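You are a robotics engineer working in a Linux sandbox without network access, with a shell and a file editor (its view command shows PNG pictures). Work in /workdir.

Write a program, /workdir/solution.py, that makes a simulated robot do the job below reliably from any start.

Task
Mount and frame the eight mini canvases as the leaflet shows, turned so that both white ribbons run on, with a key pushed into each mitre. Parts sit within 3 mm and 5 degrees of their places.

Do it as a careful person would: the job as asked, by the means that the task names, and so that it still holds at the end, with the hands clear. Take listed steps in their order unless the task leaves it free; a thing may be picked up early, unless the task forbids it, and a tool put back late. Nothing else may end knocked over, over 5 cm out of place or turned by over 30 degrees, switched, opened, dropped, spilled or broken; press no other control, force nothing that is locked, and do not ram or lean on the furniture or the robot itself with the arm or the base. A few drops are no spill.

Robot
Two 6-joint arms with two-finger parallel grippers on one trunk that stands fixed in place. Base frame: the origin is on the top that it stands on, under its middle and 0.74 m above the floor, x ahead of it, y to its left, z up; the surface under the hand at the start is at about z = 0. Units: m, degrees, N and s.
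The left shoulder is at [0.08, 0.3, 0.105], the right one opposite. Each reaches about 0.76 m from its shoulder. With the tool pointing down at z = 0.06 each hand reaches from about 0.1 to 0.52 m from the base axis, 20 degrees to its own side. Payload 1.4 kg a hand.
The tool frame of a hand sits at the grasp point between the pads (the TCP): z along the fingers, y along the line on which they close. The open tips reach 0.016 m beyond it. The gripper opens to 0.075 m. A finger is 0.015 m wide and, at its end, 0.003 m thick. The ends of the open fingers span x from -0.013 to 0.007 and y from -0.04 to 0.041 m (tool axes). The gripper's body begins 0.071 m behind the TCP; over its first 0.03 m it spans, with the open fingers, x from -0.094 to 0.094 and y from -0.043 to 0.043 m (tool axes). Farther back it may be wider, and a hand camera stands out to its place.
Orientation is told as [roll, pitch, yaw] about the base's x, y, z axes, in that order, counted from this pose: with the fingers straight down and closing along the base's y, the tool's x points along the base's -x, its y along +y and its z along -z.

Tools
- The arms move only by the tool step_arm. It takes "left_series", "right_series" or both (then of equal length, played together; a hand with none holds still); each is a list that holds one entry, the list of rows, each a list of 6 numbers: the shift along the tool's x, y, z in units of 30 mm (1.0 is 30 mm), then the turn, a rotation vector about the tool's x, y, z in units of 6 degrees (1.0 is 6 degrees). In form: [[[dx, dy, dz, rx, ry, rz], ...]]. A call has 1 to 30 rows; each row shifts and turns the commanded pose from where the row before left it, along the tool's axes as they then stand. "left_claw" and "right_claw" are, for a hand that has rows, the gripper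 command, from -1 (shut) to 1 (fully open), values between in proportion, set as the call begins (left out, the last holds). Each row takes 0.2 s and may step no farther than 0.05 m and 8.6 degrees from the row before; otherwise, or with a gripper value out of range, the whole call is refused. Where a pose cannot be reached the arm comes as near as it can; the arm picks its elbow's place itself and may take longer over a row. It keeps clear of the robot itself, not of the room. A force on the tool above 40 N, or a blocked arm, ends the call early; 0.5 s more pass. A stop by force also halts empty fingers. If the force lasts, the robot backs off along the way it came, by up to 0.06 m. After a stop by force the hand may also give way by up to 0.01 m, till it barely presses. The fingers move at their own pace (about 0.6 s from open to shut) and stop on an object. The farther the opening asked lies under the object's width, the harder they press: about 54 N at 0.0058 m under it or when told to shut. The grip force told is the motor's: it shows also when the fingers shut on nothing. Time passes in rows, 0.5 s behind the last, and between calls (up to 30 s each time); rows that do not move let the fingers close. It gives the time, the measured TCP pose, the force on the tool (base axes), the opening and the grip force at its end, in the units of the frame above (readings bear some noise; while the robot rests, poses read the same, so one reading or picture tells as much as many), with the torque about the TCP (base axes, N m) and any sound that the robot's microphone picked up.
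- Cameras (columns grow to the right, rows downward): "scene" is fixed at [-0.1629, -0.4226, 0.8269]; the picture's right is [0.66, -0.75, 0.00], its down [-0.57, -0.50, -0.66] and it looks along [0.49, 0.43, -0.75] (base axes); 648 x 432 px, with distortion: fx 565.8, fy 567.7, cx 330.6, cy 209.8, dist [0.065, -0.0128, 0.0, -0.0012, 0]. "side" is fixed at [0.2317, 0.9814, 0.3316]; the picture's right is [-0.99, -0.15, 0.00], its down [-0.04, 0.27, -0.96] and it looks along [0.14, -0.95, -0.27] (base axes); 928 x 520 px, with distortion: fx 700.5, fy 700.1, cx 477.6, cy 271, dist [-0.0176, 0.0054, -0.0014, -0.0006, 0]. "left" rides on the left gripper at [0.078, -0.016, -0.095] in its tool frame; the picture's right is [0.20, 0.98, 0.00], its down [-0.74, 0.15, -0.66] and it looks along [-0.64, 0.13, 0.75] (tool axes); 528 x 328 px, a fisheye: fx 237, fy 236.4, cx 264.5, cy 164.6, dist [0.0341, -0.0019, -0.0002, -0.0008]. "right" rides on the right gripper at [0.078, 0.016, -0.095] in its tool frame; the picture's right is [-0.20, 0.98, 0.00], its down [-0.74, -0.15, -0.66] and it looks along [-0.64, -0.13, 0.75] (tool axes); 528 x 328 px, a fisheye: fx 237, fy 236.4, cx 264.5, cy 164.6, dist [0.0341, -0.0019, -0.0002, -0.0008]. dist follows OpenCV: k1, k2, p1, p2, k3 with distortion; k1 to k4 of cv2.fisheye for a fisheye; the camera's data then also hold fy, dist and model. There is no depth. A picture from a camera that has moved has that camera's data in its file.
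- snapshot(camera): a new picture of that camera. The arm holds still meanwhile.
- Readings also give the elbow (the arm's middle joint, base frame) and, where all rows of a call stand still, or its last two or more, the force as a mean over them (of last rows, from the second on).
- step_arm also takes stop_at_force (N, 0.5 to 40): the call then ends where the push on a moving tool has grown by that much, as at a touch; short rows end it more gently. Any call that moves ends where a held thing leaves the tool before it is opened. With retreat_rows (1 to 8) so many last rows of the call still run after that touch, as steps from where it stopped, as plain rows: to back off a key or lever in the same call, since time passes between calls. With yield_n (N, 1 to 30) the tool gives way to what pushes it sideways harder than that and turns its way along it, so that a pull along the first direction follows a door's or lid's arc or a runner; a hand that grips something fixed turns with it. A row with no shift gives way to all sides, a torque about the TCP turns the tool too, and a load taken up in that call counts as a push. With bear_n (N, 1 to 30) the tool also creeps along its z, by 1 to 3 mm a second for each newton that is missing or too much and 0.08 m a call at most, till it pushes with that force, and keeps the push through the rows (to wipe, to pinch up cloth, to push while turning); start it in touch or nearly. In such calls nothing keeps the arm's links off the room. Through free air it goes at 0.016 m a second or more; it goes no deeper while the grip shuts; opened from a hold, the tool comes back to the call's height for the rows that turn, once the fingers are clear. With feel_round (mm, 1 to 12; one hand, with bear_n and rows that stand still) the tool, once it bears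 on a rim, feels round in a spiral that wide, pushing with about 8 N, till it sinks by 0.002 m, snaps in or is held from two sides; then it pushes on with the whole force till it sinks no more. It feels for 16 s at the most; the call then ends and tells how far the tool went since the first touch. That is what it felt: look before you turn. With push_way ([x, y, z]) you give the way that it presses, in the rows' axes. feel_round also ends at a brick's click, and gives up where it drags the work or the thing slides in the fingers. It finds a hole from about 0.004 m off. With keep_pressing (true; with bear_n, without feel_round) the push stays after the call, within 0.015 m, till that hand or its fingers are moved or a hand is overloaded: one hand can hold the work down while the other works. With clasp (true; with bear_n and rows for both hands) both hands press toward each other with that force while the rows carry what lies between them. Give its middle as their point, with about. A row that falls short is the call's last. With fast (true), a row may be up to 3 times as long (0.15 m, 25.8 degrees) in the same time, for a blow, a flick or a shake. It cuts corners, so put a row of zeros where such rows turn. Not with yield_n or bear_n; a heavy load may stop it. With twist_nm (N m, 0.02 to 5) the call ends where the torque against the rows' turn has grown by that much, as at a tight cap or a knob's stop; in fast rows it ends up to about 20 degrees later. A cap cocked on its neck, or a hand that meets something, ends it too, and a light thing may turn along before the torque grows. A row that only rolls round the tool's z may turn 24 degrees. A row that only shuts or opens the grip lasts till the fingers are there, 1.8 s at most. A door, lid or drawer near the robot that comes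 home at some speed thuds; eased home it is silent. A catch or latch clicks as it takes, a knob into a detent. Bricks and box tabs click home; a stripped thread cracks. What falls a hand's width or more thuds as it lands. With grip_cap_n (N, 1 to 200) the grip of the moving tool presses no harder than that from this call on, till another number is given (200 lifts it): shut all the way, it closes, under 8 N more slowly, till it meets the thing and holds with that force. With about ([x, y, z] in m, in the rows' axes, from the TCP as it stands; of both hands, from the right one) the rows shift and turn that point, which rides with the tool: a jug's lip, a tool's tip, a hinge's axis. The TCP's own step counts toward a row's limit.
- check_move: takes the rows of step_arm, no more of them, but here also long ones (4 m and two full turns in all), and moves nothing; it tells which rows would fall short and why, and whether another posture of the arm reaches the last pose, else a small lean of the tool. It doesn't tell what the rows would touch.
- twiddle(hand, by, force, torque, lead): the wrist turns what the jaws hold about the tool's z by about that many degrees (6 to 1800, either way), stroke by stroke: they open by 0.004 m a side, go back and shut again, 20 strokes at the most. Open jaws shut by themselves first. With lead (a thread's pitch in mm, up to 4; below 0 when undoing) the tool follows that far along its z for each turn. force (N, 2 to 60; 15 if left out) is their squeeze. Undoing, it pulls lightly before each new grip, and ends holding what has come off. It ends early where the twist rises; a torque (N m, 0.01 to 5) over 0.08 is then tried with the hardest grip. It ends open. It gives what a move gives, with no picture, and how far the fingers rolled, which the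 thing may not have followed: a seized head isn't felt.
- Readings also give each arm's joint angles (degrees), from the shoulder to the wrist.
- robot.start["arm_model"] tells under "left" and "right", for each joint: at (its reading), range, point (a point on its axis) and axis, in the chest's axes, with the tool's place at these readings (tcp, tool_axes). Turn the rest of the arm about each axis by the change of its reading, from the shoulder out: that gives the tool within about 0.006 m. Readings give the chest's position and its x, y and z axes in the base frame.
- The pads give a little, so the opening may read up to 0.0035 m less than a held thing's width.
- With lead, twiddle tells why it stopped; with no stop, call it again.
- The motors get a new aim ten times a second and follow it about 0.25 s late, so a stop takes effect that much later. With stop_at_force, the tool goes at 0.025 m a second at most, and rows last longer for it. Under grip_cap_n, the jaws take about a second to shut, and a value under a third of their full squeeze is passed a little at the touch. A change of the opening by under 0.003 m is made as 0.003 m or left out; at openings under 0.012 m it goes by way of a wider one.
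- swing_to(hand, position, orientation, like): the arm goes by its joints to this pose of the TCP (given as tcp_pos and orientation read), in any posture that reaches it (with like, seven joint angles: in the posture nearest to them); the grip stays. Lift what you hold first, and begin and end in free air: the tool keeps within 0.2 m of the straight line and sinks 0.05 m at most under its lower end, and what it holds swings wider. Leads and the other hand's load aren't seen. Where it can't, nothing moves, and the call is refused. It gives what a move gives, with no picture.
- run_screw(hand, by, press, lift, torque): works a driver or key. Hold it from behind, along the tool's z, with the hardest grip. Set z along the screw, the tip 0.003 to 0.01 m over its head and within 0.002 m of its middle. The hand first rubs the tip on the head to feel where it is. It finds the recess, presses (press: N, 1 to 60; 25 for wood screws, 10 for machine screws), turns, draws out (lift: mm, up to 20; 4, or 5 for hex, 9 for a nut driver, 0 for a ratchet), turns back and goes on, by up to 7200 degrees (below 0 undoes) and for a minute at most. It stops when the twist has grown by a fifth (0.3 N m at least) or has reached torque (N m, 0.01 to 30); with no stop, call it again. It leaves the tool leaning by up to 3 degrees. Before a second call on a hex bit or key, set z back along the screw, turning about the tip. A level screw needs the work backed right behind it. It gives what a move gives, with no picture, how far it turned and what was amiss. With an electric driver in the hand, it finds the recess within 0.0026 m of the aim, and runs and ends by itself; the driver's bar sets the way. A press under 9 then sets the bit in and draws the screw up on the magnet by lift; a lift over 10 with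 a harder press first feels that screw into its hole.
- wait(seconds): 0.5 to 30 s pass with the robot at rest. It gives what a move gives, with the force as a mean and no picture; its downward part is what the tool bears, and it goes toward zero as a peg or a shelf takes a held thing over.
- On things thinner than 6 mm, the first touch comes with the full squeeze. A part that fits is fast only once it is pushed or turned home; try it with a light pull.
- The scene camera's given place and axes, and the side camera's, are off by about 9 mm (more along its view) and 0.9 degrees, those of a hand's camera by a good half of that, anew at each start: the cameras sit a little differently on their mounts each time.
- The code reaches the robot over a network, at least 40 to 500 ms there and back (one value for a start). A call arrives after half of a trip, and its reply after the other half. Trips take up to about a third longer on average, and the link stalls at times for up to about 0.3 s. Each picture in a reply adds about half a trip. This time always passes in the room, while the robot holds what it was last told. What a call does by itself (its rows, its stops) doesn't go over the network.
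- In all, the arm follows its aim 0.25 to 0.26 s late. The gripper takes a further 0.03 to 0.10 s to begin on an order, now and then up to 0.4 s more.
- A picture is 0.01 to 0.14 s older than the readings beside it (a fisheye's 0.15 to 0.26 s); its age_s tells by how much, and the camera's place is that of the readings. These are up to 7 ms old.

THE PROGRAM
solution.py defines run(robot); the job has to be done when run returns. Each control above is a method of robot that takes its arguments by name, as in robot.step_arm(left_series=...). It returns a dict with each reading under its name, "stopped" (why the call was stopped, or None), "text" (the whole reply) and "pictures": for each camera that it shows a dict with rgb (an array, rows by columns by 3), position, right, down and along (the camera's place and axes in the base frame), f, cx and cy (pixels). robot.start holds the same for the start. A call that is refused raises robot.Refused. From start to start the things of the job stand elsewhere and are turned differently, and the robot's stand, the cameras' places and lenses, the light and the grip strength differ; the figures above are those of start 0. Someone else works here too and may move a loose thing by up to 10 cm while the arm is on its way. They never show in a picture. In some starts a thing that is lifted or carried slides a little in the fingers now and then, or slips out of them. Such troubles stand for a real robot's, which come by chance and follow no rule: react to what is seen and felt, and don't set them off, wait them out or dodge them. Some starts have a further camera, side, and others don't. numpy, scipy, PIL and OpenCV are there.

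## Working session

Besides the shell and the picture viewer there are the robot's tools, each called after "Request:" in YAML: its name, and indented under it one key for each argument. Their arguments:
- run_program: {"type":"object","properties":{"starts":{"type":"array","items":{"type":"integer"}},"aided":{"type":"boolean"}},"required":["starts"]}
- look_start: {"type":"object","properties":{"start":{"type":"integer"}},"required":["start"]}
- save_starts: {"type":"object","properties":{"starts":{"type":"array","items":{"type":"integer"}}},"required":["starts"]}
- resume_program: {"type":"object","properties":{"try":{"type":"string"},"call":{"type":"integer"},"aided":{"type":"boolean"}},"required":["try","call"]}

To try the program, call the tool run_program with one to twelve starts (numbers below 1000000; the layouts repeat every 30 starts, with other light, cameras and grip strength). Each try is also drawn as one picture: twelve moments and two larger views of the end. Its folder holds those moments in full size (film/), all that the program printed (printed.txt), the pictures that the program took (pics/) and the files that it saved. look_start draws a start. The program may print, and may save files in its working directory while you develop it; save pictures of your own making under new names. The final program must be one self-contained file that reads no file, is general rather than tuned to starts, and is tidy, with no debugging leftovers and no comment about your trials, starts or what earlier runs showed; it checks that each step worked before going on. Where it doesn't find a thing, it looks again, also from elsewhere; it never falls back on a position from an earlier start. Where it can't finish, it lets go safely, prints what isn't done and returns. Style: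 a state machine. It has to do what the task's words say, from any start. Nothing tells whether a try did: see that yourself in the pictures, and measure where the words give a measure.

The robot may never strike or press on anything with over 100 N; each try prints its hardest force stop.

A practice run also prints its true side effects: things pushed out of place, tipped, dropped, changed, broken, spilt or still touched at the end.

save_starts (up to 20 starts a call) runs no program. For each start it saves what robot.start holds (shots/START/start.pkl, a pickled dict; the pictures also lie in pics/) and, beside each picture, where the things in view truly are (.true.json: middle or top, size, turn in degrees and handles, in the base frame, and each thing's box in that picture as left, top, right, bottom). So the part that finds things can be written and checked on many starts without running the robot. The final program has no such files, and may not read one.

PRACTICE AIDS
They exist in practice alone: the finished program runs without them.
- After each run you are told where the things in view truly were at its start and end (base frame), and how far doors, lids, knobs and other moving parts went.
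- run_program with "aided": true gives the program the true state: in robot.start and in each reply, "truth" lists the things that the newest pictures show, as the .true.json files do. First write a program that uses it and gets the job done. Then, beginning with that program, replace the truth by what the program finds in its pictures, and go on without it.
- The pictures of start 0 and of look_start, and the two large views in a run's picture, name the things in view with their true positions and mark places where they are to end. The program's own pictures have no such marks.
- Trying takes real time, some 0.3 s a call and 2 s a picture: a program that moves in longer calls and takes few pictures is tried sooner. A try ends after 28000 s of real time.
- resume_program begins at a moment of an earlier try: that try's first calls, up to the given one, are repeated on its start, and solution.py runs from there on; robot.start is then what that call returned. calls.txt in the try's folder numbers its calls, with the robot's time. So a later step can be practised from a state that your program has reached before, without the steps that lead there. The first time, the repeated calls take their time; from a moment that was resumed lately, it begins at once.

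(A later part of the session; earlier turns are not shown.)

```bash
cd /workdir && wc -l src/* && cat src/a_geometry.py src/b_kinematics.py src/d_shapes.py
```

```text
   110 src/a_geometry.py
    76 src/b_kinematics.py
   366 src/c_vision.py
   146 src/d_shapes.py
   192 src/e_arm.py
    75 src/f_belief.py
   128 src/g_scene.py
   332 src/h_planner.py
   117 src/i_hands.py
   211 src/j_views.py
   187 src/k_finder.py
   455 src/l_job.py
  2395 total
import collections
import contextlib
import functools
import itertools

import cv2
import numpy as np
from scipy.linalg import block_diag
from scipy.spatial import ConvexHull
from scipy.spatial.transform import Rotation

MM = 1e-3
DEG = np.pi / 180


# --------------------------------------------------------------------------------------
# Rigid motions (4 x 4 matrices)
# --------------------------------------------------------------------------------------

def pose(position=(0, 0, 0), rotation=None):
    T = np.eye(4)
    T[:3, 3] = position
    if rotation is not None:
        T[:3, :3] = rotation
    return T


def turn(axis, angle):
    """A turn about the x (0), y (1) or z (2) axis; an array of angles gives an array of turns."""
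    T = np.zeros(np.shape(angle) + (4, 4))
    i, j = (axis + 1) % 3, (axis + 2) % 3
    T[..., axis, axis] = T[..., 3, 3] = 1
    T[..., i, i] = T[..., j, j] = np.cos(angle)
    T[..., j, i] = np.sin(angle)
    T[..., i, j] = -T[..., j, i]
    return T


def shift(x=0.0, y=0.0, z=0.0):
    return pose((x, y, z))


def flat(x, y, yaw, z=0.0):
    """A level pose."""
    return shift(x, y, z) @ turn(2, yaw)


def inv(T):
    return pose(-T[:3, :3].T @ T[:3, 3], T[:3, :3].T)


def apply(T, points):
    """Moves points by a pose, or by each of an array of poses."""
    return np.asarray(points) @ T[..., :3, :3].swapaxes(-1, -2) + (T[:, None, :3, 3] if T.ndim > 2 else T[:3, 3])


def from_vector(v):
    """A pose from a shift and a rotation vector."""
    return pose(v[:3], cv2.Rodrigues(np.array(v[3:6], float))[0])


def from_vectors(shifts, turns):
    """Poses from arrays of shifts and of rotation vectors."""
    T = np.tile(np.eye(4), (len(shifts), 1, 1))
    T[:, :3, 3], T[:, :3, :3] = shifts, Rotation.from_rotvec(turns).as_matrix()
    return T


def to_vector(T):
    return np.r_[T[:3, 3], Rotation.from_matrix(T[:3, :3]).as_rotvec()]


def yaw_of(T):
    return np.arctan2(T[1, 0] - T[0, 1], T[0, 0] + T[1, 1])


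def tilt_of(T):
    return np.arccos(np.clip(T[2, 2], -1, 1))


def wrap(angle, period=2 * np.pi):
    return (angle + period / 2) % period - period / 2


def unit(v):
    return v / (np.linalg.norm(v, axis=-1, keepdims=True) + 1e-12)


def cross_matrix(v):
    return np.array([[0, -v[2], v[1]], [v[2], 0, -v[0]], [-v[1], v[0], 0]])


def carry_over(T):
    """Takes a small motion, told in the frame T, to the frame that T is given in."""
    A = np.zeros((6, 6))
    A[:3, :3] = A[3:, 3:] = T[:3, :3]
    A[:3, 3:] = cross_matrix(T[:3, 3]) @ T[:3, :3]
    return A


def spread(shifts_mm, turns_deg):
    """The covariance of a small motion with these standard deviations."""
    return np.diag(np.r_[np.broadcast_to(shifts_mm, 3) * MM, np.broadcast_to(turns_deg, 3) * DEG] ** 2)


def orthonormal(M):
    U, _, Vt = np.linalg.svd(M)
    return U @ Vt


# --------------------------------------------------------------------------------------
# The arms' kinematics. `side` is +1 for the left arm and -1 for the right one
# --------------------------------------------------------------------------------------

DOWN = turn(1, np.pi)  # the tool's axes at roll = pitch = yaw = 0
UPPER_ARM, FOREARM, FOREARM_DROP, WRIST = 0.264, 0.245, 0.06, 0.074
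WRIST_TO_TOOL = np.array([0.044, 0.0, 0.1663])
JOINT_AXES = (2, 1, 1, 1, 0, 2)
JOINT_STEPS = ((0, 0, 0), (0.02, 0, 0), (0, 0, UPPER_ARM), (-FOREARM_DROP, 0, FOREARM), (0, 0, WRIST), (0, 0, 0))
JOINT_LOW = np.array([-148, -88, 2, -88, 2, -118]) * DEG
JOINT_HIGH = np.array([173, 118, 175, 88, 178, 118]) * DEG


def shoulder(side):
    return np.array([0.06, 0.3 * side, 0.105])


def joint_signs(side):
    return np.array([-side, 1, 1, 1, -side, -side])


def links(q, side):
    """The frames of the six joints and of the tool, for joint angles of shape (..., 6)."""
    angles = (q - (0, 0, 0, 0, np.pi / 2, 0)) * joint_signs(side)
    T, frames = pose(shoulder(side)), []
    for j in range(6):
        T = T @ pose(JOINT_STEPS[j]) @ turn(JOINT_AXES[j], angles[..., j])
        frames.append(T)
    return frames + [T @ pose(WRIST_TO_TOOL)]


def forward(q, side):
    return links(q, side)[-1]


def backward(T, side):
    """Joint angles for tool poses of shape (..., 4, 4); NaN where the arm is too short."""
    R = T[..., :3, :3]
    wrist = T[..., :3, 3] - R @ WRIST_TO_TOOL - shoulder(side)
    heading = np.arctan2(wrist[..., 1], wrist[..., 0])
    M = turn(2, -heading)[..., :3, :3] @ R
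    lean = -np.arcsin(np.clip(M[..., 1, 2], -1, 1))
    pitch = np.arctan2(M[..., 0, 2], M[..., 2, 2]) % (2 * np.pi)
    rest = (turn(0, -lean) @ turn(1, -pitch))[..., :3, :3] @ M
    roll = np.arctan2(rest[..., 1, 0], rest[..., 0, 0])
    out = np.hypot(wrist[..., 0], wrist[..., 1]) - JOINT_STEPS[1][0] - WRIST * np.sin(pitch)
    up = wrist[..., 2] - WRIST * np.cos(pitch)
    lower = np.hypot(FOREARM, FOREARM_DROP)
    cosine = (out ** 2 + up ** 2 - UPPER_ARM ** 2 - lower ** 2) / (2 * UPPER_ARM * lower)
    bend = np.arccos(np.where(abs(cosine) < 1, cosine, np.nan))
    lift = np.arctan2(out, up) - np.arctan2(lower * np.sin(bend), UPPER_ARM + lower * np.cos(bend))
    elbow = bend + np.arctan2(FOREARM_DROP, FOREARM)
    return np.stack([-side * heading, lift, elbow, pitch - lift - elbow, np.pi / 2 - side * lean, -side * roll], -1)


def jacobian(q, side, point=None):
    """How a point of the hand (the TCP if none is given) shifts and turns with each joint."""
    frames = links(q, side)
    point = frames[-1][:3, 3] if point is None else point
    axes = np.array([f[:3, a] for f, a in zip(frames, JOINT_AXES)]) * joint_signs(side)[:, None]
    return np.hstack([np.cross(axes, point - np.array([f[:3, 3] for f in frames[:6]])), axes]).T


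def weight_torques(q, side):
    """Roughly what the arm's own weight puts on each joint (N m)."""
    frames = links(q, side)
    masses = ((1, (0, 0, 0.13), 1.2), (2, (-0.05, 0, 0.12), 1.0), (4, (0, 0, 0), 0.85), (6, (-0.035, 0, -0.09), 0.8))
    torques = np.zeros(np.shape(q))
    for link, centre, mass in masses:
        centre = frames[link][..., :3, :3] @ np.array(centre) + frames[link][..., :3, 3]
        for j in range(1, min(link, 5) + 1):
            lever, axis = centre - frames[j][..., :3, 3], frames[j][..., :3, JOINT_AXES[j]]
            torques[..., j] += 9.81 * mass * (lever[..., 0] * axis[..., 1] - lever[..., 1] * axis[..., 0])
    return torques * joint_signs(side)


# --------------------------------------------------------------------------------------
# The kit and the hand as solid models. A part's origin is the middle of its underside
# --------------------------------------------------------------------------------------

BOARD_HALF, BOARD_TOP = (0.095, 0.160), 0.014
JIG_HALF, JIG_TOP, CLEAT_TOP, CLEAT_WIDTH = (0.1063, 0.1712), 0.0053, 0.0126, 0.0098
PLINTH_HALF, PLINTH_TOP, BLOCK_HALF, BLOCK_TOP = 0.021, 0.0223, 0.0161, 0.0293
DOWEL_RADIUS, DOWEL_TOP = 0.004, 0.031
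BLOCKS = list(itertools.product((0.0325, -0.0325), (0.0975, 0.0325, -0.0325, -0.0975)))
DOWELS = [(a * x, b * y) for x, y in ((0.0825, 0.090), (0.035, 0.1475)) for a in (1, -1) for b in (1, -1)]
FRAME_HALF = (0.0825, 0.1475)  # to the bars' middle lines
BAR_MITRE = {"long bar": 0.147, "short bar": 0.082}  # from a bar's middle to that of a mitre
BAR_HALF_WIDTH, BAR_HEIGHT, MITRE_GAP, HOLE_RADIUS = 0.01292, 0.01985, 0.00013, 0.00456
BAR_HALF_LENGTH = {"long bar": 0.160, "short bar": 0.095}
BAR_HOLE = {"long bar": 0.090, "short bar": 0.035}
SLOT_INSET = 0.00405  # from the middle of a mitre toward the frame's inside
SLOT_HALF, SLOT_WAIST, SLOT_FLOOR = (0.0122, 0.0070), 0.0037, 0.010
CANVAS_HALF, CANVAS_HEIGHT, CANVAS_SEAT = 0.0248, 0.0154, 0.022
KEY_HALF, KEY_WAIST, KEY_HEIGHT = (0.01187, 0.0064), 0.0035, 0.0178

# The leaflet leans back behind the board (board's axes). Where it stands along that plane has to be seen.
LEAFLET_PLANE, LEAFLET_HALF, LEAFLET_LENGTH = shift(0.227) @ turn(1, 30 * DEG), 0.21, 0.306
LEAFLET_PLACES = np.arange(-0.15, 0.1, 0.004)

# The leaflet's picture, seen from the robot: the far row, then the near one, from left to right.
# With each colour, how far its ribbon runs off the canvas's x axis at one edge, the middle and the other edge (mm).
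RIBBONS = {"purple": (-17, -6, 8), "blue": (15, 15, 11), "teal": (2, -12, -16), "green": (-15, -7, 7),
           "pink": (-15, -10, 3), "red": (13, 14, 13), "orange": (4, -10, -15), "yellow": (-14, -4, 10)}
COLOURS = list(RIBBONS)

# Cross-sections of a finger: height, front edge, back edge, inner face, outer face (tool axes).
FINGER = np.array([(16, 7, -4.4, 0.2, 2.76), (6.2, 6.9, -13.5, 0.06, 4.57), (-11, 7, -28.8, 0.94, 7.56),
                   (-43, 7, -58, 2.96, 20.9), (-64, 7, -62, 3.5, 24)]) * MM
FINGER_TIP = 0.016
FULL_OPENING = 0.075


def seats(kind, colour=None):
    """The places, in the board's axes, that such a part may take."""
    if kind == "canvas":
        return [flat(*BLOCKS[COLOURS.index(colour)], -90 * DEG, CANVAS_SEAT)]
    if kind == "long bar":
        return [flat(a * FRAME_HALF[0], 0, -a * 90 * DEG, BOARD_TOP) for a in (1, -1)]
    if kind == "short bar":
        return [flat(0, b * FRAME_HALF[1], (1 - b) * 90 * DEG, BOARD_TOP) for b in (1, -1)]
    x, y = np.add(FRAME_HALF, (BAR_MITRE["short bar"], BAR_MITRE["long bar"])) / 2 - SLOT_INSET * np.sqrt(0.5)
    return [flat(a * x, b * y, -a * b * 45 * DEG + flip, BOARD_TOP + SLOT_FLOOR)
            for a in (1, -1) for b in (1, -1) for flip in (0, np.pi)]


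@functools.cache
def board_shape():
    shape = Shape()
    shape.prism(rectangle(*BOARD_HALF), JIG_TOP, BOARD_TOP, "board")
    shape.ring(rectangle(*BOARD_HALF), BOARD_TOP, 8 * MM)
    for x, y in BLOCKS:
        shape.prism(rectangle(PLINTH_HALF, PLINTH_HALF, x, y), BOARD_TOP, PLINTH_TOP, "board", 14 * MM)
        shape.prism(rectangle(BLOCK_HALF, BLOCK_HALF, x, y), PLINTH_TOP, BLOCK_TOP, "pale", 8 * MM)
    for x, y in DOWELS:
        shape.prism(circle(DOWEL_RADIUS, x, y), BOARD_TOP, DOWEL_TOP - MM, "dowel")
        shape.ring(circle(DOWEL_RADIUS, x, y), BOARD_TOP, 5 * MM)
        shape.uprights(circle(DOWEL_RADIUS, x, y), BOARD_TOP, DOWEL_TOP - MM, 5 * MM)
    shape.prism(rectangle(*JIG_HALF), 0, JIG_TOP, "pale", 30 * MM)
    half = CLEAT_WIDTH / 2
    for a in (1, -1):
        for cleat in (rectangle(half, 0.120, a * (JIG_HALF[0] - half)),
                      rectangle(0.060, half, 0, a * (JIG_HALF[1] - half))):
            shape.prism(cleat, JIG_TOP, CLEAT_TOP, "pale")
            shape.ring(cleat, CLEAT_TOP, 25 * MM)
    return shape


@functools.cache
def bar_shape(kind):
    """A mitred bar along x, with its outer edge at +y, two holes and half a slot in each mitre."""
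    shape, width = Shape(), BAR_HALF_WIDTH
    along, inward = unit(np.array([1.0, 1.0])), unit(np.array([-1.0, 1.0]))
    middle = np.array([BAR_MITRE[kind], 0])
    face, slot = middle + MITRE_GAP * inward, middle - SLOT_INSET * along
    neck, back = slot + MITRE_GAP * inward, slot + SLOT_HALF[0] * inward
    end = np.array([(face[0] - face[1] - width, -width), neck - SLOT_WAIST * along, back - SLOT_HALF[1] * along,
                    back + SLOT_HALF[1] * along, neck + SLOT_WAIST * along, (face[0] - face[1] + width, width)])
    plain = end[2, 0]
    shape.prism(rectangle(plain, width), 0, BAR_HEIGHT, "bar")
    for sign in (1, -1):
        for piece in ([(plain, -width), *end[:3]], [end[2], end[3], (end[3, 0], width), (plain, width)],
                      [*end[3:], (end[3, 0], width)]):
            shape.prism(np.array(piece) * (sign, 1), 0, BAR_HEIGHT, "bar")
        shape.prism(end[1:5] * (sign, 1), 0, SLOT_FLOOR, "bar")
        corners = end * (sign, 1)
        for a, b in itertools.pairwise(corners):
            shape.edge((*a, BAR_HEIGHT), (*b, BAR_HEIGHT), 2 * MM)
        shape.edge((*corners[0], 0), (*corners[-1], 0), 4 * MM)
        shape.uprights(corners[[0, -1]], 0, BAR_HEIGHT, 4 * MM)
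        hole = circle(HOLE_RADIUS, sign * BAR_HOLE[kind])
        shape.prism(hole, BAR_HEIGHT - 0.1 * MM, BAR_HEIGHT + 0.01 * MM, "hole")
        shape.ring(hole, BAR_HEIGHT, 5 * MM)
    for (x, y), z in itertools.product(end[[0, -1]], (0, BAR_HEIGHT)):
        shape.edge((-x, y, z), (x, y, z), 6 * MM)
    shape.landmarks = np.flatnonzero(np.hypot(abs(shape.points[:, 0]) - BAR_HOLE[kind], shape.points[:, 1]) < 0.006)
    return shape


@functools.cache
def canvas_shape(colour):
    shape = Shape()
    shape.prism(rectangle(CANVAS_HALF, CANVAS_HALF), 0, CANVAS_HEIGHT, colour, 4 * MM)
    return shape


@functools.cache
def key_shape():
    shape, (x, y) = Shape(), KEY_HALF
    outline = np.array([(x, y), (0, KEY_WAIST), (-x, y), (-x, -y), (0, -KEY_WAIST), (x, -y)])
    shape.prism(outline[[0, 1, 4, 5]], 0, KEY_HEIGHT, "key")
    shape.prism(outline[1:5], 0, KEY_HEIGHT, "key")
    shape.ring(outline, 0, 2.5 * MM)
    shape.ring(outline, KEY_HEIGHT, 2.5 * MM)
    shape.uprights(outline, 0, KEY_HEIGHT, 3 * MM)
    return shape


@functools.cache
def shade_shape():
    """The floor of a slot, as it looks under a key."""
    shape = Shape()
    shape.prism(rectangle(0.016, 0.012), 0, 0.2 * MM, "shade")
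    return shape


@functools.cache
def hand_shape(opening):
    shape = Shape()
    for sign in (1, -1):
        levels = np.array([[(front, inner, z), (front, outer, z), (back, outer, z), (back, inner, z)]
                           for z, front, back, inner, outer in FINGER])
        levels = (levels + (0, opening / 2, 0)) * (1, sign, 1)
        for lower, upper in itertools.pairwise(levels):
            shape.solid(np.vstack([lower, upper]), "finger")
        for level, corner in itertools.product(range(3), (0, 1, 3)):
            shape.edge(levels[level, corner], levels[level + 1, corner], 3 * MM if level else 2 * MM)
        shape.edge(levels[0, 0], levels[0, 1], 0.7 * MM)
    shape.solid(list(itertools.product((-0.094, 0.009), (-0.065, 0.065), (-0.058, -0.075))), "finger")
    return shape
```

```bash
cd /workdir && cat src/c_vision.py
```

```text
# --------------------------------------------------------------------------------------
# Pictures, and fitting solid models to their edges
# --------------------------------------------------------------------------------------

MATERIALS = {  # rough colours of upward and of upright faces
    "table": ((125, 130, 130), (125, 130, 130)),
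    "finger": ((42, 42, 40), (42, 42, 40)),
    "board": ((58, 58, 56), (25, 25, 25)),
    "pale": ((222, 195, 140), (145, 118, 75)),
    "dowel": ((95, 70, 55), (45, 30, 22)),
    "bar": ((185, 140, 80), (105, 75, 38)),
    "hole": ((70, 48, 22), (70, 48, 22)),
    "shade": ((35, 25, 14), (35, 25, 14)),
    "key": ((85, 65, 55), (40, 31, 27)),
    "purple": ((105, 55, 160), (62, 30, 98)),
    "blue": ((40, 90, 195), (20, 48, 115)),
    "teal": ((30, 135, 145), (14, 78, 85)),
    "green": ((65, 155, 60), (36, 90, 32)),
    "pink": ((215, 110, 165), (135, 65, 100)),
    "red": ((185, 42, 42), (110, 22, 24)),
    "orange": ((225, 120, 45), (135, 68, 22)),
    "yellow": ((215, 195, 28), (130, 115, 14)),
}
GLARE = 0.8  # how far blur carries the bright side over an edge (pixels at full contrast)
CHROMA = 1.0  # the extra weight of hue over brightness when edges are compared


class Picture:
    """One picture with its lens. `pose` is where the camera is taken to be."""

    def __init__(self, data):
        self.rgb = np.asarray(data["rgb"], np.float32)
        axes = np.array([data["right"], data["down"], data["along"]], float).T
        self.pose = pose(data["position"], orthonormal(axes))
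        self.focal = np.array([data["f"], data.get("fy", data["f"])], float)
        self.centre = np.array([data["cx"], data["cy"]], float)
        self.dist = np.array(data.get("dist", np.zeros(5)), float)
        self.fisheye = data.get("model") == "fisheye"
        self.size = np.array(self.rgb.shape[1::-1])
        self.slopes = {}

    def project(self, points):
        """Pixels of points in the camera's axes."""
        x, y, z, k = points[..., 0], points[..., 1], points[..., 2], self.dist
        if self.fisheye:
            r = np.hypot(x, y) + 1e-12
            t = np.arctan2(r, z)
            s = np.minimum(t * t, 2.5)
            m = t * (1 + s * (k[0] + s * (k[1] + s * (k[2] + s * k[3])))) / r
            return np.stack([x * m, y * m], -1) * self.focal + self.centre
        z = np.maximum(z, 1e-6)
        x, y = np.clip(x / z, -1.8, 1.8), np.clip(y / z, -1.8, 1.8)
        s = x * x + y * y
        m = 1 + np.minimum(s, 2) * (k[0] + np.minimum(s, 2) * (k[1] + s * k[4]))
        u = x * m + 2 * k[2] * x * y + k[3] * (s + 2 * x * x)
        v = y * m + 2 * k[3] * x * y + k[2] * (s + 2 * y * y)
        return np.stack([u, v], -1) * self.focal + self.centre

    def rays(self, pixels):
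        """Unit rays, in the camera's axes, through pixels."""
        n, k = (np.asarray(pixels, float) - self.centre) / self.focal, self.dist
        if self.fisheye:
            t = r = np.linalg.norm(n, axis=-1, keepdims=True) + 1e-12
            for _ in range(4):
                s = np.minimum(t * t, 2.5)
                t = r / (1 + s * (k[0] + s * (k[1] + s * (k[2] + s * k[3]))))
            return np.concatenate([n * np.sin(t) / r, np.cos(t)], -1)
        rays = np.concatenate([n, np.ones_like(n[..., :1])], -1)
        for _ in range(6):
            rays[..., :2] -= (self.project(rays) - self.centre) / self.focal - n
        return unit(rays)

    def pixels(self, points):
        """Pixels of points in the base frame."""
        return self.project(apply(inv(self.pose), points))

    def inside(self, pixels, margin=3):
        ok = ((pixels >= margin) & (pixels <= self.size - 1 - margin)).all(-1)
        if self.fisheye:
            ok &= np.linalg.norm(pixels - self.centre, axis=-1) < self.size[0] / 2 - 6 - margin
        return ok

    def sample(self, pixels, image=None):
        """Colours at an array (rows, columns, 2) of pixels."""
        pixels = pixels.astype(np.float32)
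        return cv2.remap(self.rgb if image is None else image, pixels[..., 0], pixels[..., 1],
                         cv2.INTER_LINEAR, borderMode=cv2.BORDER_REPLICATE)

    def lookup(self, pixels, image):
        """The image's values at the nearest pixels; those outside it take its border's."""
        columns, rows = (np.clip(pixels[..., i] + 0.5, 0, self.size[i] - 1).astype(int) for i in (0, 1))
        return image[rows, columns]

    def lattice(self, step):
        """The middles of squares of step by step pixels."""
        return np.stack(np.meshgrid(*(np.arange(0, n, step) + (step - 1) / 2 for n in self.size)), -1)

    def slope(self, blur):
        """The colours' gradients along columns and rows."""
        if blur not in self.slopes:
            soft = cv2.GaussianBlur(self.rgb, (0, 0), blur)
            self.slopes[blur] = [cv2.Sobel(soft, -1, a, 1 - a, ksize=1) * (1.25 * blur) for a in (1, 0)]
        return self.slopes[blur]


class Convex:
    """A convex solid of one material."""

    def __init__(self, corners, material):
        self.corners = corners = np.array(corners, float)
        planes = np.unique(ConvexHull(corners).equations.round(7), axis=0)
        self.normals, self.offsets = planes[:, :3], planes[:, 3]
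        self.middle = (corners.min(0) + corners.max(0)) / 2
        self.radius = np.linalg.norm(corners - self.middle, axis=1).max()
        self.top, self.side = np.array(MATERIALS[material], np.float32)

    def hit(self, origin, rays):
        """Which rays meet the solid, how far away, and the normals there."""
        rate = rays @ self.normals.T
        depth = -(self.normals @ origin + self.offsets) / np.where(rate == 0, 1e-12, rate)
        entering = np.where(rate < 0, depth, -np.inf)
        enter, leave = entering.max(1), np.where(rate < 0, np.inf, depth).min(1)
        met = (enter < leave) & (enter > 0)
        return met, enter[met], self.normals[entering[met].argmax(1)]


class Shape:
    """Convex solids, and points with directions along the edges that pictures can show.

    `landmarks` are those of the points without which a match would be ambiguous.
    """

    def __init__(self):
        self.solids = []
        self.bounds = np.zeros((0, 4))
        self.points = np.zeros((0, 3))
        self.tangents = np.zeros((0, 3))
        self.landmarks = []

    def solid(self, corners, material):
        solid = Convex(corners, material)
        self.solids.append(solid)
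        self.bounds = np.vstack([self.bounds, np.r_[solid.middle, solid.radius]])

    def edge(self, a, b, spacing):
        a, b = np.array(a, float), np.array(b, float)
        n = max(1, int(round(np.linalg.norm(b - a) / spacing)))
        self.points = np.vstack([self.points, a + np.outer((np.arange(n) + 1) / (n + 1), b - a)])
        self.tangents = np.vstack([self.tangents, np.tile(unit(b - a), (n, 1))])

    def ring(self, outline, z, spacing):
        for a, b in zip(outline, np.roll(outline, -1, 0)):
            self.edge((*a, z), (*b, z), spacing)

    def uprights(self, outline, bottom, top, spacing):
        for corner in outline:
            self.edge((*corner, bottom), (*corner, top), spacing)

    def prism(self, outline, bottom, top, material, spacing=None):
        """An upright convex prism; with a spacing, its edges are looked for."""
        self.solid([(*c, z) for c in outline for z in (bottom, top)], material)
        if spacing:
            self.ring(outline, bottom, spacing)
            self.ring(outline, top, spacing)
            self.uprights(outline, bottom, top, spacing)


@functools.cache
def skin(shape, count, margin=0.0):
    """The corners of a shape's hull, and points spread over it, each with its normal times its area."""
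    corners = np.vstack([solid.corners for solid in shape.solids])
    corners = corners[ConvexHull(corners).vertices]
    corners = corners + margin * np.sign(corners - (corners.min(0) + corners.max(0)) / 2)
    hull = ConvexHull(corners)
    faces = corners[hull.simplices]
    areas = np.linalg.norm(np.cross(faces[:, 1] - faces[:, 0], faces[:, 2] - faces[:, 0]), axis=1) / 2
    chosen = np.searchsorted(np.cumsum(areas), (np.arange(count) + 0.5) / count * areas.sum())
    u, v = (np.outer(np.arange(count), (0.7548777, 0.5698403)) % 1).T
    shares = np.stack([1 - np.sqrt(u), np.sqrt(u) * (1 - v), np.sqrt(u) * v], 1)
    return corners, np.einsum("nk,nkc->nc", shares, faces[chosen]), hull.equations[chosen, :3] * areas.sum() / count


def rectangle(half_x, half_y, x=0.0, y=0.0):
    return np.array([(1, 1), (-1, 1), (-1, -1), (1, -1)]) * (half_x, half_y) + (x, y)


def circle(radius, x=0.0, y=0.0, corners=12):
    a = np.arange(corners) * 2 * np.pi / corners
    return np.stack([x + radius * np.cos(a), y + radius * np.sin(a)], 1)


def look_along(camera, rays, things):
    """Casts rays (camera's axes) at (shape, pose) things. Gives depths and expected colours."""
    depth = np.full(len(rays), np.inf)
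    colours = np.tile(np.array(MATERIALS["table"][0], np.float32), (len(rays), 1))
    if not len(rays):
        return depth, colours
    rays = rays @ camera[:3, :3].T
    axis = unit(rays.mean(0))
    cone = np.arccos(np.clip((rays @ axis).min(), -1, 1))
    for shape, T in things:
        middles = apply(T, shape.bounds[:, :3]) - camera[:3, 3]
        ratio = shape.bounds[:, 3] / np.linalg.norm(middles, axis=1)
        spans, middles = np.where(ratio < 1, np.arcsin(np.minimum(ratio, 1)), np.pi), unit(middles)
        origin = (camera[:3, 3] - T[:3, 3]) @ T[:3, :3]
        for i in np.flatnonzero(np.arccos(np.clip(middles @ axis, -1, 1)) < cone + spans):
            index, solid = np.flatnonzero(rays @ middles[i] > np.cos(spans[i])), shape.solids[i]
            if len(index):
                met, far, normals = solid.hit(origin, rays[index] @ T[:3, :3])
                nearer = far < depth[index[met]]
                index, up = index[met][nearer], np.clip(normals[nearer] @ T[2, :3], 0, 1)[:, None] ** 2
                depth[index] = far[nearer]
                colours[index] = up * solid.top + (1 - up) * solid.side
    return depth, colours


PROFILE = np.arange(-3.25, 3.3, 0.5)


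class Outline:
    """The edges of a shape that should show in a picture, each with its step in colour."""

    def __init__(self, picture, shape, T, others):
        seen = inv(picture.pose) @ T
        points, tangents = apply(seen, shape.points), shape.tangents @ seen[:3, :3].T
        pixels = picture.project(points)
        along = picture.project(points + 1e-4 * tangents) - pixels
        things = [(shape, T)] + list(others)
        distance = np.linalg.norm(points, axis=1)
        length = np.linalg.norm(along, axis=1) / 1e-4 * distance
        keep = np.flatnonzero(picture.inside(pixels) & (length > 0.25 * picture.focal[0]) & (points[:, 2] > 0))
        depth, _ = look_along(picture.pose, unit(points[keep]), things)
        keep = keep[depth > distance[keep] - 0.6 * MM]
        normals = unit(along[keep])[:, ::-1] * (1, -1)
        across = pixels[keep, None] + PROFILE[:, None] * normals[:, None]
        _, colours = look_along(picture.pose, picture.rays(across.reshape(-1, 2)), things)
        colours = colours.reshape(len(keep), len(PROFILE), 3)
        middle = len(PROFILE) // 2
        step = colours[:, middle] - colours[:, middle - 1]
        hue = unit(step + CHROMA * (step - step.mean(1, keepdims=True)))
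        steps = np.einsum("npc,nc->np", np.diff(colours, axis=1), hue)
        fine = np.linspace(-2, 2, 41)
        blurred = steps @ np.exp(-0.5 * ((PROFILE[1:, None] - 0.25 - fine) / 1.15) ** 2)
        bias = fine[blurred.argmax(1)]
        good = (np.linalg.norm(step, axis=1) > 12) & (abs(bias) < 1.5) & (blurred.max(1) > 10)
        self.picture, self.index = picture, keep[good]
        self.points, self.landmarks = shape.points[self.index], np.isin(self.index, shape.landmarks)
        self.normals, self.hue, self.bias = normals[good], hue[good], bias[good]
        self.strength = blurred.max(1)[good]
        self.noise = 0.35 + 0.6 * abs(self.bias) + 6 / self.strength

    def place(self, T):
        """The edges' pixels with the shape at T, and their rates (6, edges, 2) under small motions."""
        seen = inv(self.picture.pose) @ T
        moved = apply(seen, self.points) + 1e-5 * np.vstack([np.zeros(3), seen[:3, :3].T])[:, None]
        pixels = self.picture.project(moved)
        rates = (pixels[1:] - pixels[0]) / 1e-5
        turns = np.cross(self.points.T[:, :, None], rates, axis=0)
        return pixels[0], np.concatenate([rates, turns])

    def scores(self, pixels, blur):
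        """How well the picture shows each edge at (trials, edges, 2) pixels, from about 0 to 1."""
        dx, dy = (self.picture.sample(pixels, g) for g in self.picture.slope(blur))
        weights = (self.hue / (0.6 * self.strength + 5)[:, None]).astype(np.float32)
        step = np.einsum("tnc,nc->tn", dx, weights * self.normals[:, :1].astype(np.float32))
        step += np.einsum("tnc,nc->tn", dy, weights * self.normals[:, 1:].astype(np.float32))
        return np.clip(step, -0.3, 1)

    def search(self, pixels, reach):
        """The offset of the best edge near each pixel, and whether there is one."""
        offsets = np.arange(-reach - 2, reach + 2.1, 0.5)
        across = pixels[:, None] + offsets[:, None] * self.normals[:, None]
        aside = self.normals[:, None, ::-1] * (1, -1)
        colours = sum(self.picture.sample(across + s * aside) for s in (-1, 0, 1)) / 3
        values = np.einsum("npc,nc->np", colours, self.hue)
        rise = (values[:, 3:] + values[:, 2:-1] - values[:, 1:-2] - values[:, :-3]) * 1.3
        places = offsets[2:-3] + 0.25
        left, mid, right = rise[:, :-2], rise[:, 1:-1], rise[:, 2:]
        worth = np.minimum(mid / self.strength[:, None], 0.8)
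        worth *= np.exp(-0.5 * ((places - self.bias[:, None]) / reach) ** 2)
        worth[(mid < left) | (mid < right)] = -1
        rows, best = np.arange(len(pixels)), worth.argmax(1)
        left, mid, right = left[rows, best], mid[rows, best], right[rows, best]
        fraction = np.clip((left - right) / np.minimum(left - 2 * mid + right, -1e-6), -1, 1)
        found = (worth[rows, best] > 0) & (mid > np.maximum(5, 0.2 * self.strength))
        before, after = (np.einsum("nc,nc->n", colours[rows, best + i], abs(self.hue)) + 1 for i in (0, 5))
        contrast = abs(after - before) / (after + before) * self.hue.sum(1) / abs(self.hue).sum(1)
        return places[best] + 0.25 * fraction - self.bias + GLARE * contrast, found


class Fit:
    """Brings shapes onto a picture's edges.

    `bodies` are (shape, guessed pose) pairs and `covariance` is that of their small motions,
    each in its own axes. `others` only hide things. `motion` is the result, `shares` tell
    how much of each outline was found and `counts` how many edge points that is.
    """

    def __init__(self, picture, bodies, covariance, others=()):
        self.picture, self.bodies, self.others = picture, bodies, list(others)
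        self.covariance = covariance
        self.motion = np.zeros(6 * len(bodies))
        self.information = np.zeros_like(covariance)
        self.shares, self.counts = np.zeros(len(bodies)), np.zeros(len(bodies), int)
        self.errors = {}
        self.trace()
        if self.outlines:
            self.seek()
            for reaches in ((4, 2.5), (1.5, 1.5)):
                self.trace()
                for reach in reaches:
                    self.refine(reach)

    def pose(self, i=0):
        return self.bodies[i][1] @ from_vector(self.motion[6 * i:6 * i + 6])

    def trace(self):
        placed = [(shape, self.pose(i)) for i, (shape, _) in enumerate(self.bodies)]
        outlines = {i: Outline(self.picture, *body, placed[:i] + placed[i + 1:] + self.others)
                    for i, body in enumerate(placed)}
        self.outlines = {i: outline for i, outline in outlines.items() if len(outline.points) >= 5}

    def seek(self):
        """Where the guess may be many pixels off, tries random motions, from coarse to fine."""
        placed = {i: outline.place(self.pose(i)) for i, outline in self.outlines.items()}
        values, axes = np.linalg.eigh(self.covariance)
        root = axes * np.sqrt(np.maximum(values, 0))
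        rates = {i: np.einsum("kj,knc->jnc", root[6 * i:6 * i + 6], placed[i][1]) for i in placed}
        width = np.sqrt(np.median(np.concatenate([(r ** 2).sum((0, 2)) for r in rates.values()])))
        total = sum(len(outline.points) for outline in self.outlines.values())
        chance, best, scale = np.random.default_rng(0), np.zeros((1, len(root))), 1.2
        while width * scale > 1.6:
            blur = min((1.5, 2.5, 4, 6), key=lambda b: abs(b - 0.4 * width * scale))
            n = int(np.clip(60 * width * scale, 200, 1200))
            trials = best[chance.integers(len(best), size=n)] + scale * chance.normal(size=(n, len(root)))
            trials[:len(best)] = best
            scores = sum(outline.scores(placed[i][0] + np.tensordot(trials, rates[i], 1), blur).sum(1)
                         for i, outline in self.outlines.items()) / total
            best, scale = trials[np.argsort(-scores)[:5]], 0.42 * scale
        self.motion = root @ best[0]

    def refine(self, reach):
        edges = {}
        for i, outline in self.outlines.items():
            pixels, rates = outline.place(self.pose(i))
            offsets, found = outline.search(pixels, reach)
            slopes = np.einsum("knc,nc->nk", rates, outline.normals)
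            edges[i] = offsets + slopes @ self.motion[6 * i:6 * i + 6], slopes, found
        for scale in (reach, reach / 1.5, reach / 2):
            self.information, pull = np.zeros_like(self.covariance), np.zeros_like(self.motion)
            for i, (targets, slopes, found) in edges.items():
                block = slice(6 * i, 6 * i + 6)
                misses = targets - slopes @ self.motion[block]
                weights = 0.5 * found / self.outlines[i].noise ** 2 / (1 + (misses / (0.7 * scale)) ** 2) ** 2
                self.information[block, block] = slopes.T @ (slopes * weights[:, None])
                pull[block] = slopes.T @ (weights * targets)
            identity = np.eye(len(pull))
            self.motion = np.linalg.solve(self.covariance @ self.information + identity, self.covariance @ pull)
        self.shares[:], self.counts[:] = 0, 0
        for i, (targets, slopes, found) in edges.items():
            self.errors[i] = np.where(found, targets - slopes @ self.motion[6 * i:6 * i + 6], 9.0)
            matched, landmarks = abs(self.errors[i]) < 1.0, self.outlines[i].landmarks
            self.counts[i] = matched.sum()
            self.shares[i] = min(matched.mean(), 1.4 * matched[landmarks].mean() if landmarks.sum() > 5 else 1)
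```

```bash
cd /workdir && cat src/e_arm.py src/f_belief.py
```

```text
# --------------------------------------------------------------------------------------
# An arm: where its tool truly is, and how to drive its soft, sticky joints
# --------------------------------------------------------------------------------------

BACKLASH = np.array([0.17, 0.07, 0.04, 0.07, 0.14, 0.08]) * DEG
FLEX = np.array([0, 0.06, 0, 0.35, 0.8, 0]) * DEG  # beyond the encoders, per N m
DRIFT = spread(0.45, 0.11)  # what the calibration leaves over; it changes with the posture
NUDGE_YIELD = np.array([0.8, 1.0, 1.0, 0.8, 0.65, 0.9])  # how much of a push beyond the friction is followed
READING_NOISE = spread(0.08, 0.06)
ROW_SHIFT, ROW_TURN = 0.048, 8.3 * DEG


class Interrupted(Exception):
    """A move was stopped or refused."""


class NoWay(Interrupted):
    """No clear way to a place was found; nothing has moved."""


class Arm:
    """`q` are the joints as read, `command` those that the motors were last told.

    The true tool pose follows from the readings by the calibration `state`: joint offsets,
    then small motions of the arm's foot, of the tool, and a drift that fades as the arm moves.
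    """

    def __init__(self, robot, name, belief):
        self.robot, self.name, self.belief = robot, name, belief
        self.side = 1 if name == "left" else -1
        self.state = np.zeros(24)
        self.state[[8, 10, 12, 14, 16]] = -1.8 * MM, -1.0 * DEG, -1.1 * MM, -1.3 * MM, -0.2 * DEG
        self.slack = np.zeros(6)
        self.trailing, self.breakaway = np.ones((2, 6)), np.ones((2, 6))
        self.read(robot.start)
        self.command = self.q
        self.load, self.load_width = None, 0.0
        self.nominal_mount = inv(forward(self.q, self.side)) @ Picture(robot.start["pictures"][name]).pose
        self.mount = self.nominal_mount
        prior = block_diag(np.diag((np.array([0.5, 0.4, 0.4, 3, 1.6, 2.6]) * DEG) ** 2),
                           spread((5, 5, 2.5), (0.2, 0.35, 0.01)), spread(0.4, 0.15), DRIFT)
        tie = np.eye(24)
        tie[6:9, :6] = -jacobian(self.q, self.side)[:3]
        belief.add(self, tie @ prior @ tie.T)

    def read(self, reply):
        rotation = Rotation.from_euler("xyz", reply[self.name + "_orientation"], degrees=True).as_matrix()
        told = np.delete(reply[self.name + "_joint angles"], 2) * DEG
        T = forward(told, self.side)
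        gap = np.r_[reply[self.name + "_tcp_pos"] - T[:3, 3], to_vector(pose(rotation=rotation) @ DOWN @ inv(T))[3:]]
        rates = jacobian(told, self.side)
        self.q = told + rates.T @ np.linalg.solve(rates @ rates.T + READING_NOISE / (0.04 * DEG) ** 2, gap)
        self.opening = reply[self.name + "_grip_width"]
        self.force = np.array(reply[self.name + "_ft_force"])

    def finger_gap(self):
        return self.load_width if self.load else max(self.opening, 0)

    def has_dropped(self):
        return self.load is not None and self.opening < self.load_width - 0.005

    # Calibration

    def correct(self, change):
        self.state += change

    def foot(self):
        return pose(shoulder(self.side)) @ from_vector(self.state[6:12]) @ pose(-shoulder(self.side))

    def bend(self, q):
        return self.state[:6] + self.slack + FLEX * weight_torques(q, self.side)

    def tool(self, q=None):
        """The true tool pose at these readings (the present ones if none are given)."""
        q = self.q if q is None else q
        return self.foot() @ forward(q + self.bend(q), self.side) @ from_vector(self.state[12:18] + self.state[18:])

    def joints(self, T):
        """The readings at which the tool is truly at T (..., 4, 4)."""
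        q = backward(inv(self.foot()) @ T @ inv(from_vector(self.state[12:18] + self.state[18:])), self.side)
        return q - self.bend(q - self.state[:6])

    def camera(self, q=None):
        return self.tool(q) @ self.mount

    def sensitivity(self):
        """How the tool moves, in its own axes, with each number of the calibration."""
        T = self.tool()
        to_tool = block_diag(T[:3, :3].T, T[:3, :3].T)
        return np.hstack([to_tool @ jacobian(self.q + self.state[:6], self.side),
                          carry_over(inv(T) @ pose(shoulder(self.side))), np.eye(6), np.eye(6)])

    # Driving

    def friction(self, q):
        """How far each joint trails its command."""
        band = np.tile(np.array([0.42, 0.35, 1.15, 1.3, 1.05, 0.88]) * DEG, np.shape(q)[:-1] + (1,))
        band[..., 1] += 0.14 * DEG * abs(weight_torques(q, self.side)[..., 1])
        return band

    def send(self, commands, opening=None):
        """Plays joint commands, one a row; steps that are too long take several rows."""
        rows, before = [], self.q
        for start, end in itertools.pairwise([self.command, *commands]):
            step = to_vector(inv(forward(start, self.side)) @ forward(end, self.side))
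            n = int(max(np.linalg.norm(step[:3]) / ROW_SHIFT, np.linalg.norm(step[3:]) / ROW_TURN)) + 1
            for a, b in itertools.pairwise(np.linspace(start, end, n + 1)):
                step = to_vector(inv(forward(a, self.side)) @ forward(b, self.side))
                rows.append(np.r_[step[:3] / 0.03, step[3:] / (6 * DEG)].tolist())
        options = {} if opening is None else {self.name + "_claw": float(min(2 * opening / FULL_OPENING - 1, 1))}
        for first in range(0, len(rows), 30):
            try:
                reply = self.robot.step_arm(**{self.name + "_series": [rows[first:first + 30]]}, **options)
            except self.robot.Refused as refusal:
                self.resume()
                raise Interrupted(str(refusal)) from refusal
            self.read(reply)
            if reply["stopped"] or "out of reach" in reply["text"] or self.has_dropped():
                self.moved(before)
                self.resume()
                raise Interrupted(reply["stopped"] or "the arm fell short or lost its load")
        self.command = commands[-1]
        self.moved(before)

    def moved(self, before):
        travel, drift = self.q - before, slice(self.block.stop - 6, self.block.stop)
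        slack, self.slack = self.slack, np.clip(self.slack - travel, -BACKLASH, BACKLASH)
        kept = 0.97 * np.exp(-np.linalg.norm(travel) / (40 * DEG))
        self.state[18:] *= kept
        self.belief.fade(drift, kept, DRIFT)
        play = self.sensitivity()[:, :6] * np.minimum(0.4 * abs(travel) + 0.2 * abs(self.slack - slack), 0.4 * BACKLASH)
        self.belief.covariance[drift, drift] += play @ play.T

    def follow(self, waypoints, pace=1.0, opening=None, free=True):
        """Goes through joint waypoints, each joint's command leading by its friction, and eases to a stop."""
        path = np.array([self.q, *waypoints])
        if np.isnan(path).any():
            raise NoWay
        tools = forward(path, self.side)
        shifts = np.linalg.norm(np.diff(tools[:, :3, 3], axis=0), axis=1) / 0.036
        turns = abs(np.diff(path, axis=0) / (np.array([6, 5, 6, 6, 6, 7.4]) * DEG)).max(1)
        rows = np.r_[0, np.cumsum(np.maximum(shifts, turns) / pace + 1e-6)]
        times = np.linspace(0, 1, int(np.ceil(rows[-1] * 1.15)) + 2)[1:]
        ramp = min(0.5, 2.0 / len(times))
        progress = np.where(times < 1 - ramp, times, 1 - ramp / 2 - (1 - times) ** 2 / (2 * ramp)) / (1 - ramp / 2)
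        path = np.stack([np.interp(progress * rows[-1], rows, joint) for joint in path.T], 1)
        lead, slack, leads = np.zeros(6), self.slack, []
        for step in np.diff(np.vstack([self.q, path]), axis=0):
            lead = np.clip(lead + step / (0.2 * DEG), -1, 1)
            slack = np.clip(slack - step, -BACKLASH, BACKLASH)
            leads.append(lead)
        band = self.friction(path)
        commands = path + leads * band * np.where(np.array(leads) > 0, *self.trailing)
        commands = np.clip(commands, JOINT_LOW + 0.3 * DEG, JOINT_HIGH - 0.3 * DEG)
        self.send([*commands, commands[-1]], opening)
        self.slack = slack
        if free:
            for way, sign in enumerate((1, -1)):
                trailed = np.clip(sign * (self.command - self.q) / band[-1], 0.3, 1.8)
                self.trailing[way] += 0.25 * (lead * sign == 1) * (trailed - self.trailing[way])

    def nudge(self, change):
        """Moves joints by a fraction of their friction, with a short push; it learns how hard that has to be."""
        before, band, signs = self.q, self.friction(self.q), np.sign(change)
        push = signs * (band * np.where(change > 0, *self.breakaway) + abs(change) / NUDGE_YIELD)
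        self.send([before, before + push, before + push, before])
        missing = signs * (change - (self.q - before)) / NUDGE_YIELD / band
        for way, sign in enumerate((1, -1)):
            self.breakaway[way] += (signs == sign) * np.clip(0.5 * missing, -0.08, 0.12)
        self.breakaway = np.clip(self.breakaway, 0.6, 1.7)

    def line(self, T, start=None):
        """Joint waypoints along the straight way to the true tool pose T."""
        start = self.tool() if start is None else start
        step = to_vector(inv(start) @ T)
        n = int(np.linalg.norm(step[:3]) / 0.008 + np.linalg.norm(step[3:]) / (5 * DEG)) + 1
        return self.joints(np.array([start @ from_vector(step * (i + 1) / n) for i in range(n)]))

    def glide(self, T, pace=0.5, opening=None, free=True):
        self.follow(self.line(T), pace, opening, free)

    def set_fingers(self, opening):
        """Moves the fingers while the joints rest without strain."""
        self.send([self.q] * 3, opening)

    def resume(self):
        """Sets the motors' command, which is not told and which rows only add to, to where the arm is."""
        T, self.command = forward(self.q, self.side), self.q
        angles = Rotation.from_matrix((T @ DOWN)[:3, :3]).as_euler("xyz", degrees=True)
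        with contextlib.suppress(self.robot.Refused):
            self.read(self.robot.swing_to(hand=self.name, position=T[:3, 3].tolist(), orientation=angles.tolist()))
            self.moved(self.command)
# --------------------------------------------------------------------------------------
# What is known of the arms, the cameras and the things, in one Kalman filter
# --------------------------------------------------------------------------------------

class Belief:
    """The joint covariance of all members. A member has a `block` and can `correct` itself."""

    def __init__(self):
        self.covariance = np.zeros((0, 0))
        self.members = []

    def add(self, member, covariance):
        member.block = slice(len(self.covariance), len(self.covariance) + len(covariance))
        self.covariance = block_diag(self.covariance, covariance)
        self.members.append(member)

    def fade(self, block, kept, covariance):
        """Keeps that share of what is known of a block; the rest goes back to a prior."""
        self.covariance[block] *= kept
        self.covariance[:, block] *= kept
        self.covariance[block, block] += (1 - kept ** 2) * covariance

    def loosen(self, member, covariance):
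        self.covariance[member.block, member.block] += covariance

    def derive(self, member, rates):
        """The member's error becomes `rates` times the errors of all."""
        change = np.eye(len(self.covariance))
        change[member.block] = rates
        self.covariance = change @ self.covariance @ change.T

    def update(self, rates, fit, firm=True):
        """Takes in a fit of motions that are `rates` times the errors of all."""
        gain = np.linalg.solve(fit.covariance, rates @ self.covariance).T
        change = gain @ fit.motion
        for member in self.members:
            member.correct(change[member.block])
        if firm:
            left = np.linalg.solve(fit.covariance @ fit.information + np.eye(len(rates)), fit.covariance)
            self.covariance -= gain @ (fit.covariance - left) @ gain.T
            self.covariance = (self.covariance + self.covariance.T) / 2


class Body:
    """A thing or a fixed camera. Its `pose` is in the base frame, or in the tool's while it is held."""

    def __init__(self, belief, shape=None):
        self.belief, self.shape = belief, shape
        self.pose = self.holder = None
        belief.add(self, np.zeros((6, 6)))

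    def correct(self, change):
        if self.pose is not None:
            self.pose = self.pose @ from_vector(change)

    def place(self):
        return self.holder.tool() @ self.pose if self.holder else self.pose

    def assume(self, T, covariance, anchor=None):
        """Forgets what was known: the body is at T, give or take, relative to an arm or body, if one is given."""
        self.pose, self.holder = T, None
        self.belief.derive(self, motion_rates(anchor, T) if anchor else 0)
        self.belief.loosen(self, covariance)


def motion_rates(member, T):
    """How a frame T that rides on an arm's tool or on a body moves with the errors of all."""
    rates = np.zeros((6, len(member.belief.covariance)))
    if isinstance(member, Arm):
        rates[:, member.block] = carry_over(inv(T) @ member.tool()) @ member.sensitivity()
        return rates
    rates[:, member.block] = carry_over(inv(T) @ member.place())
    return rates + motion_rates(member.holder, T) if member.holder else rates
```

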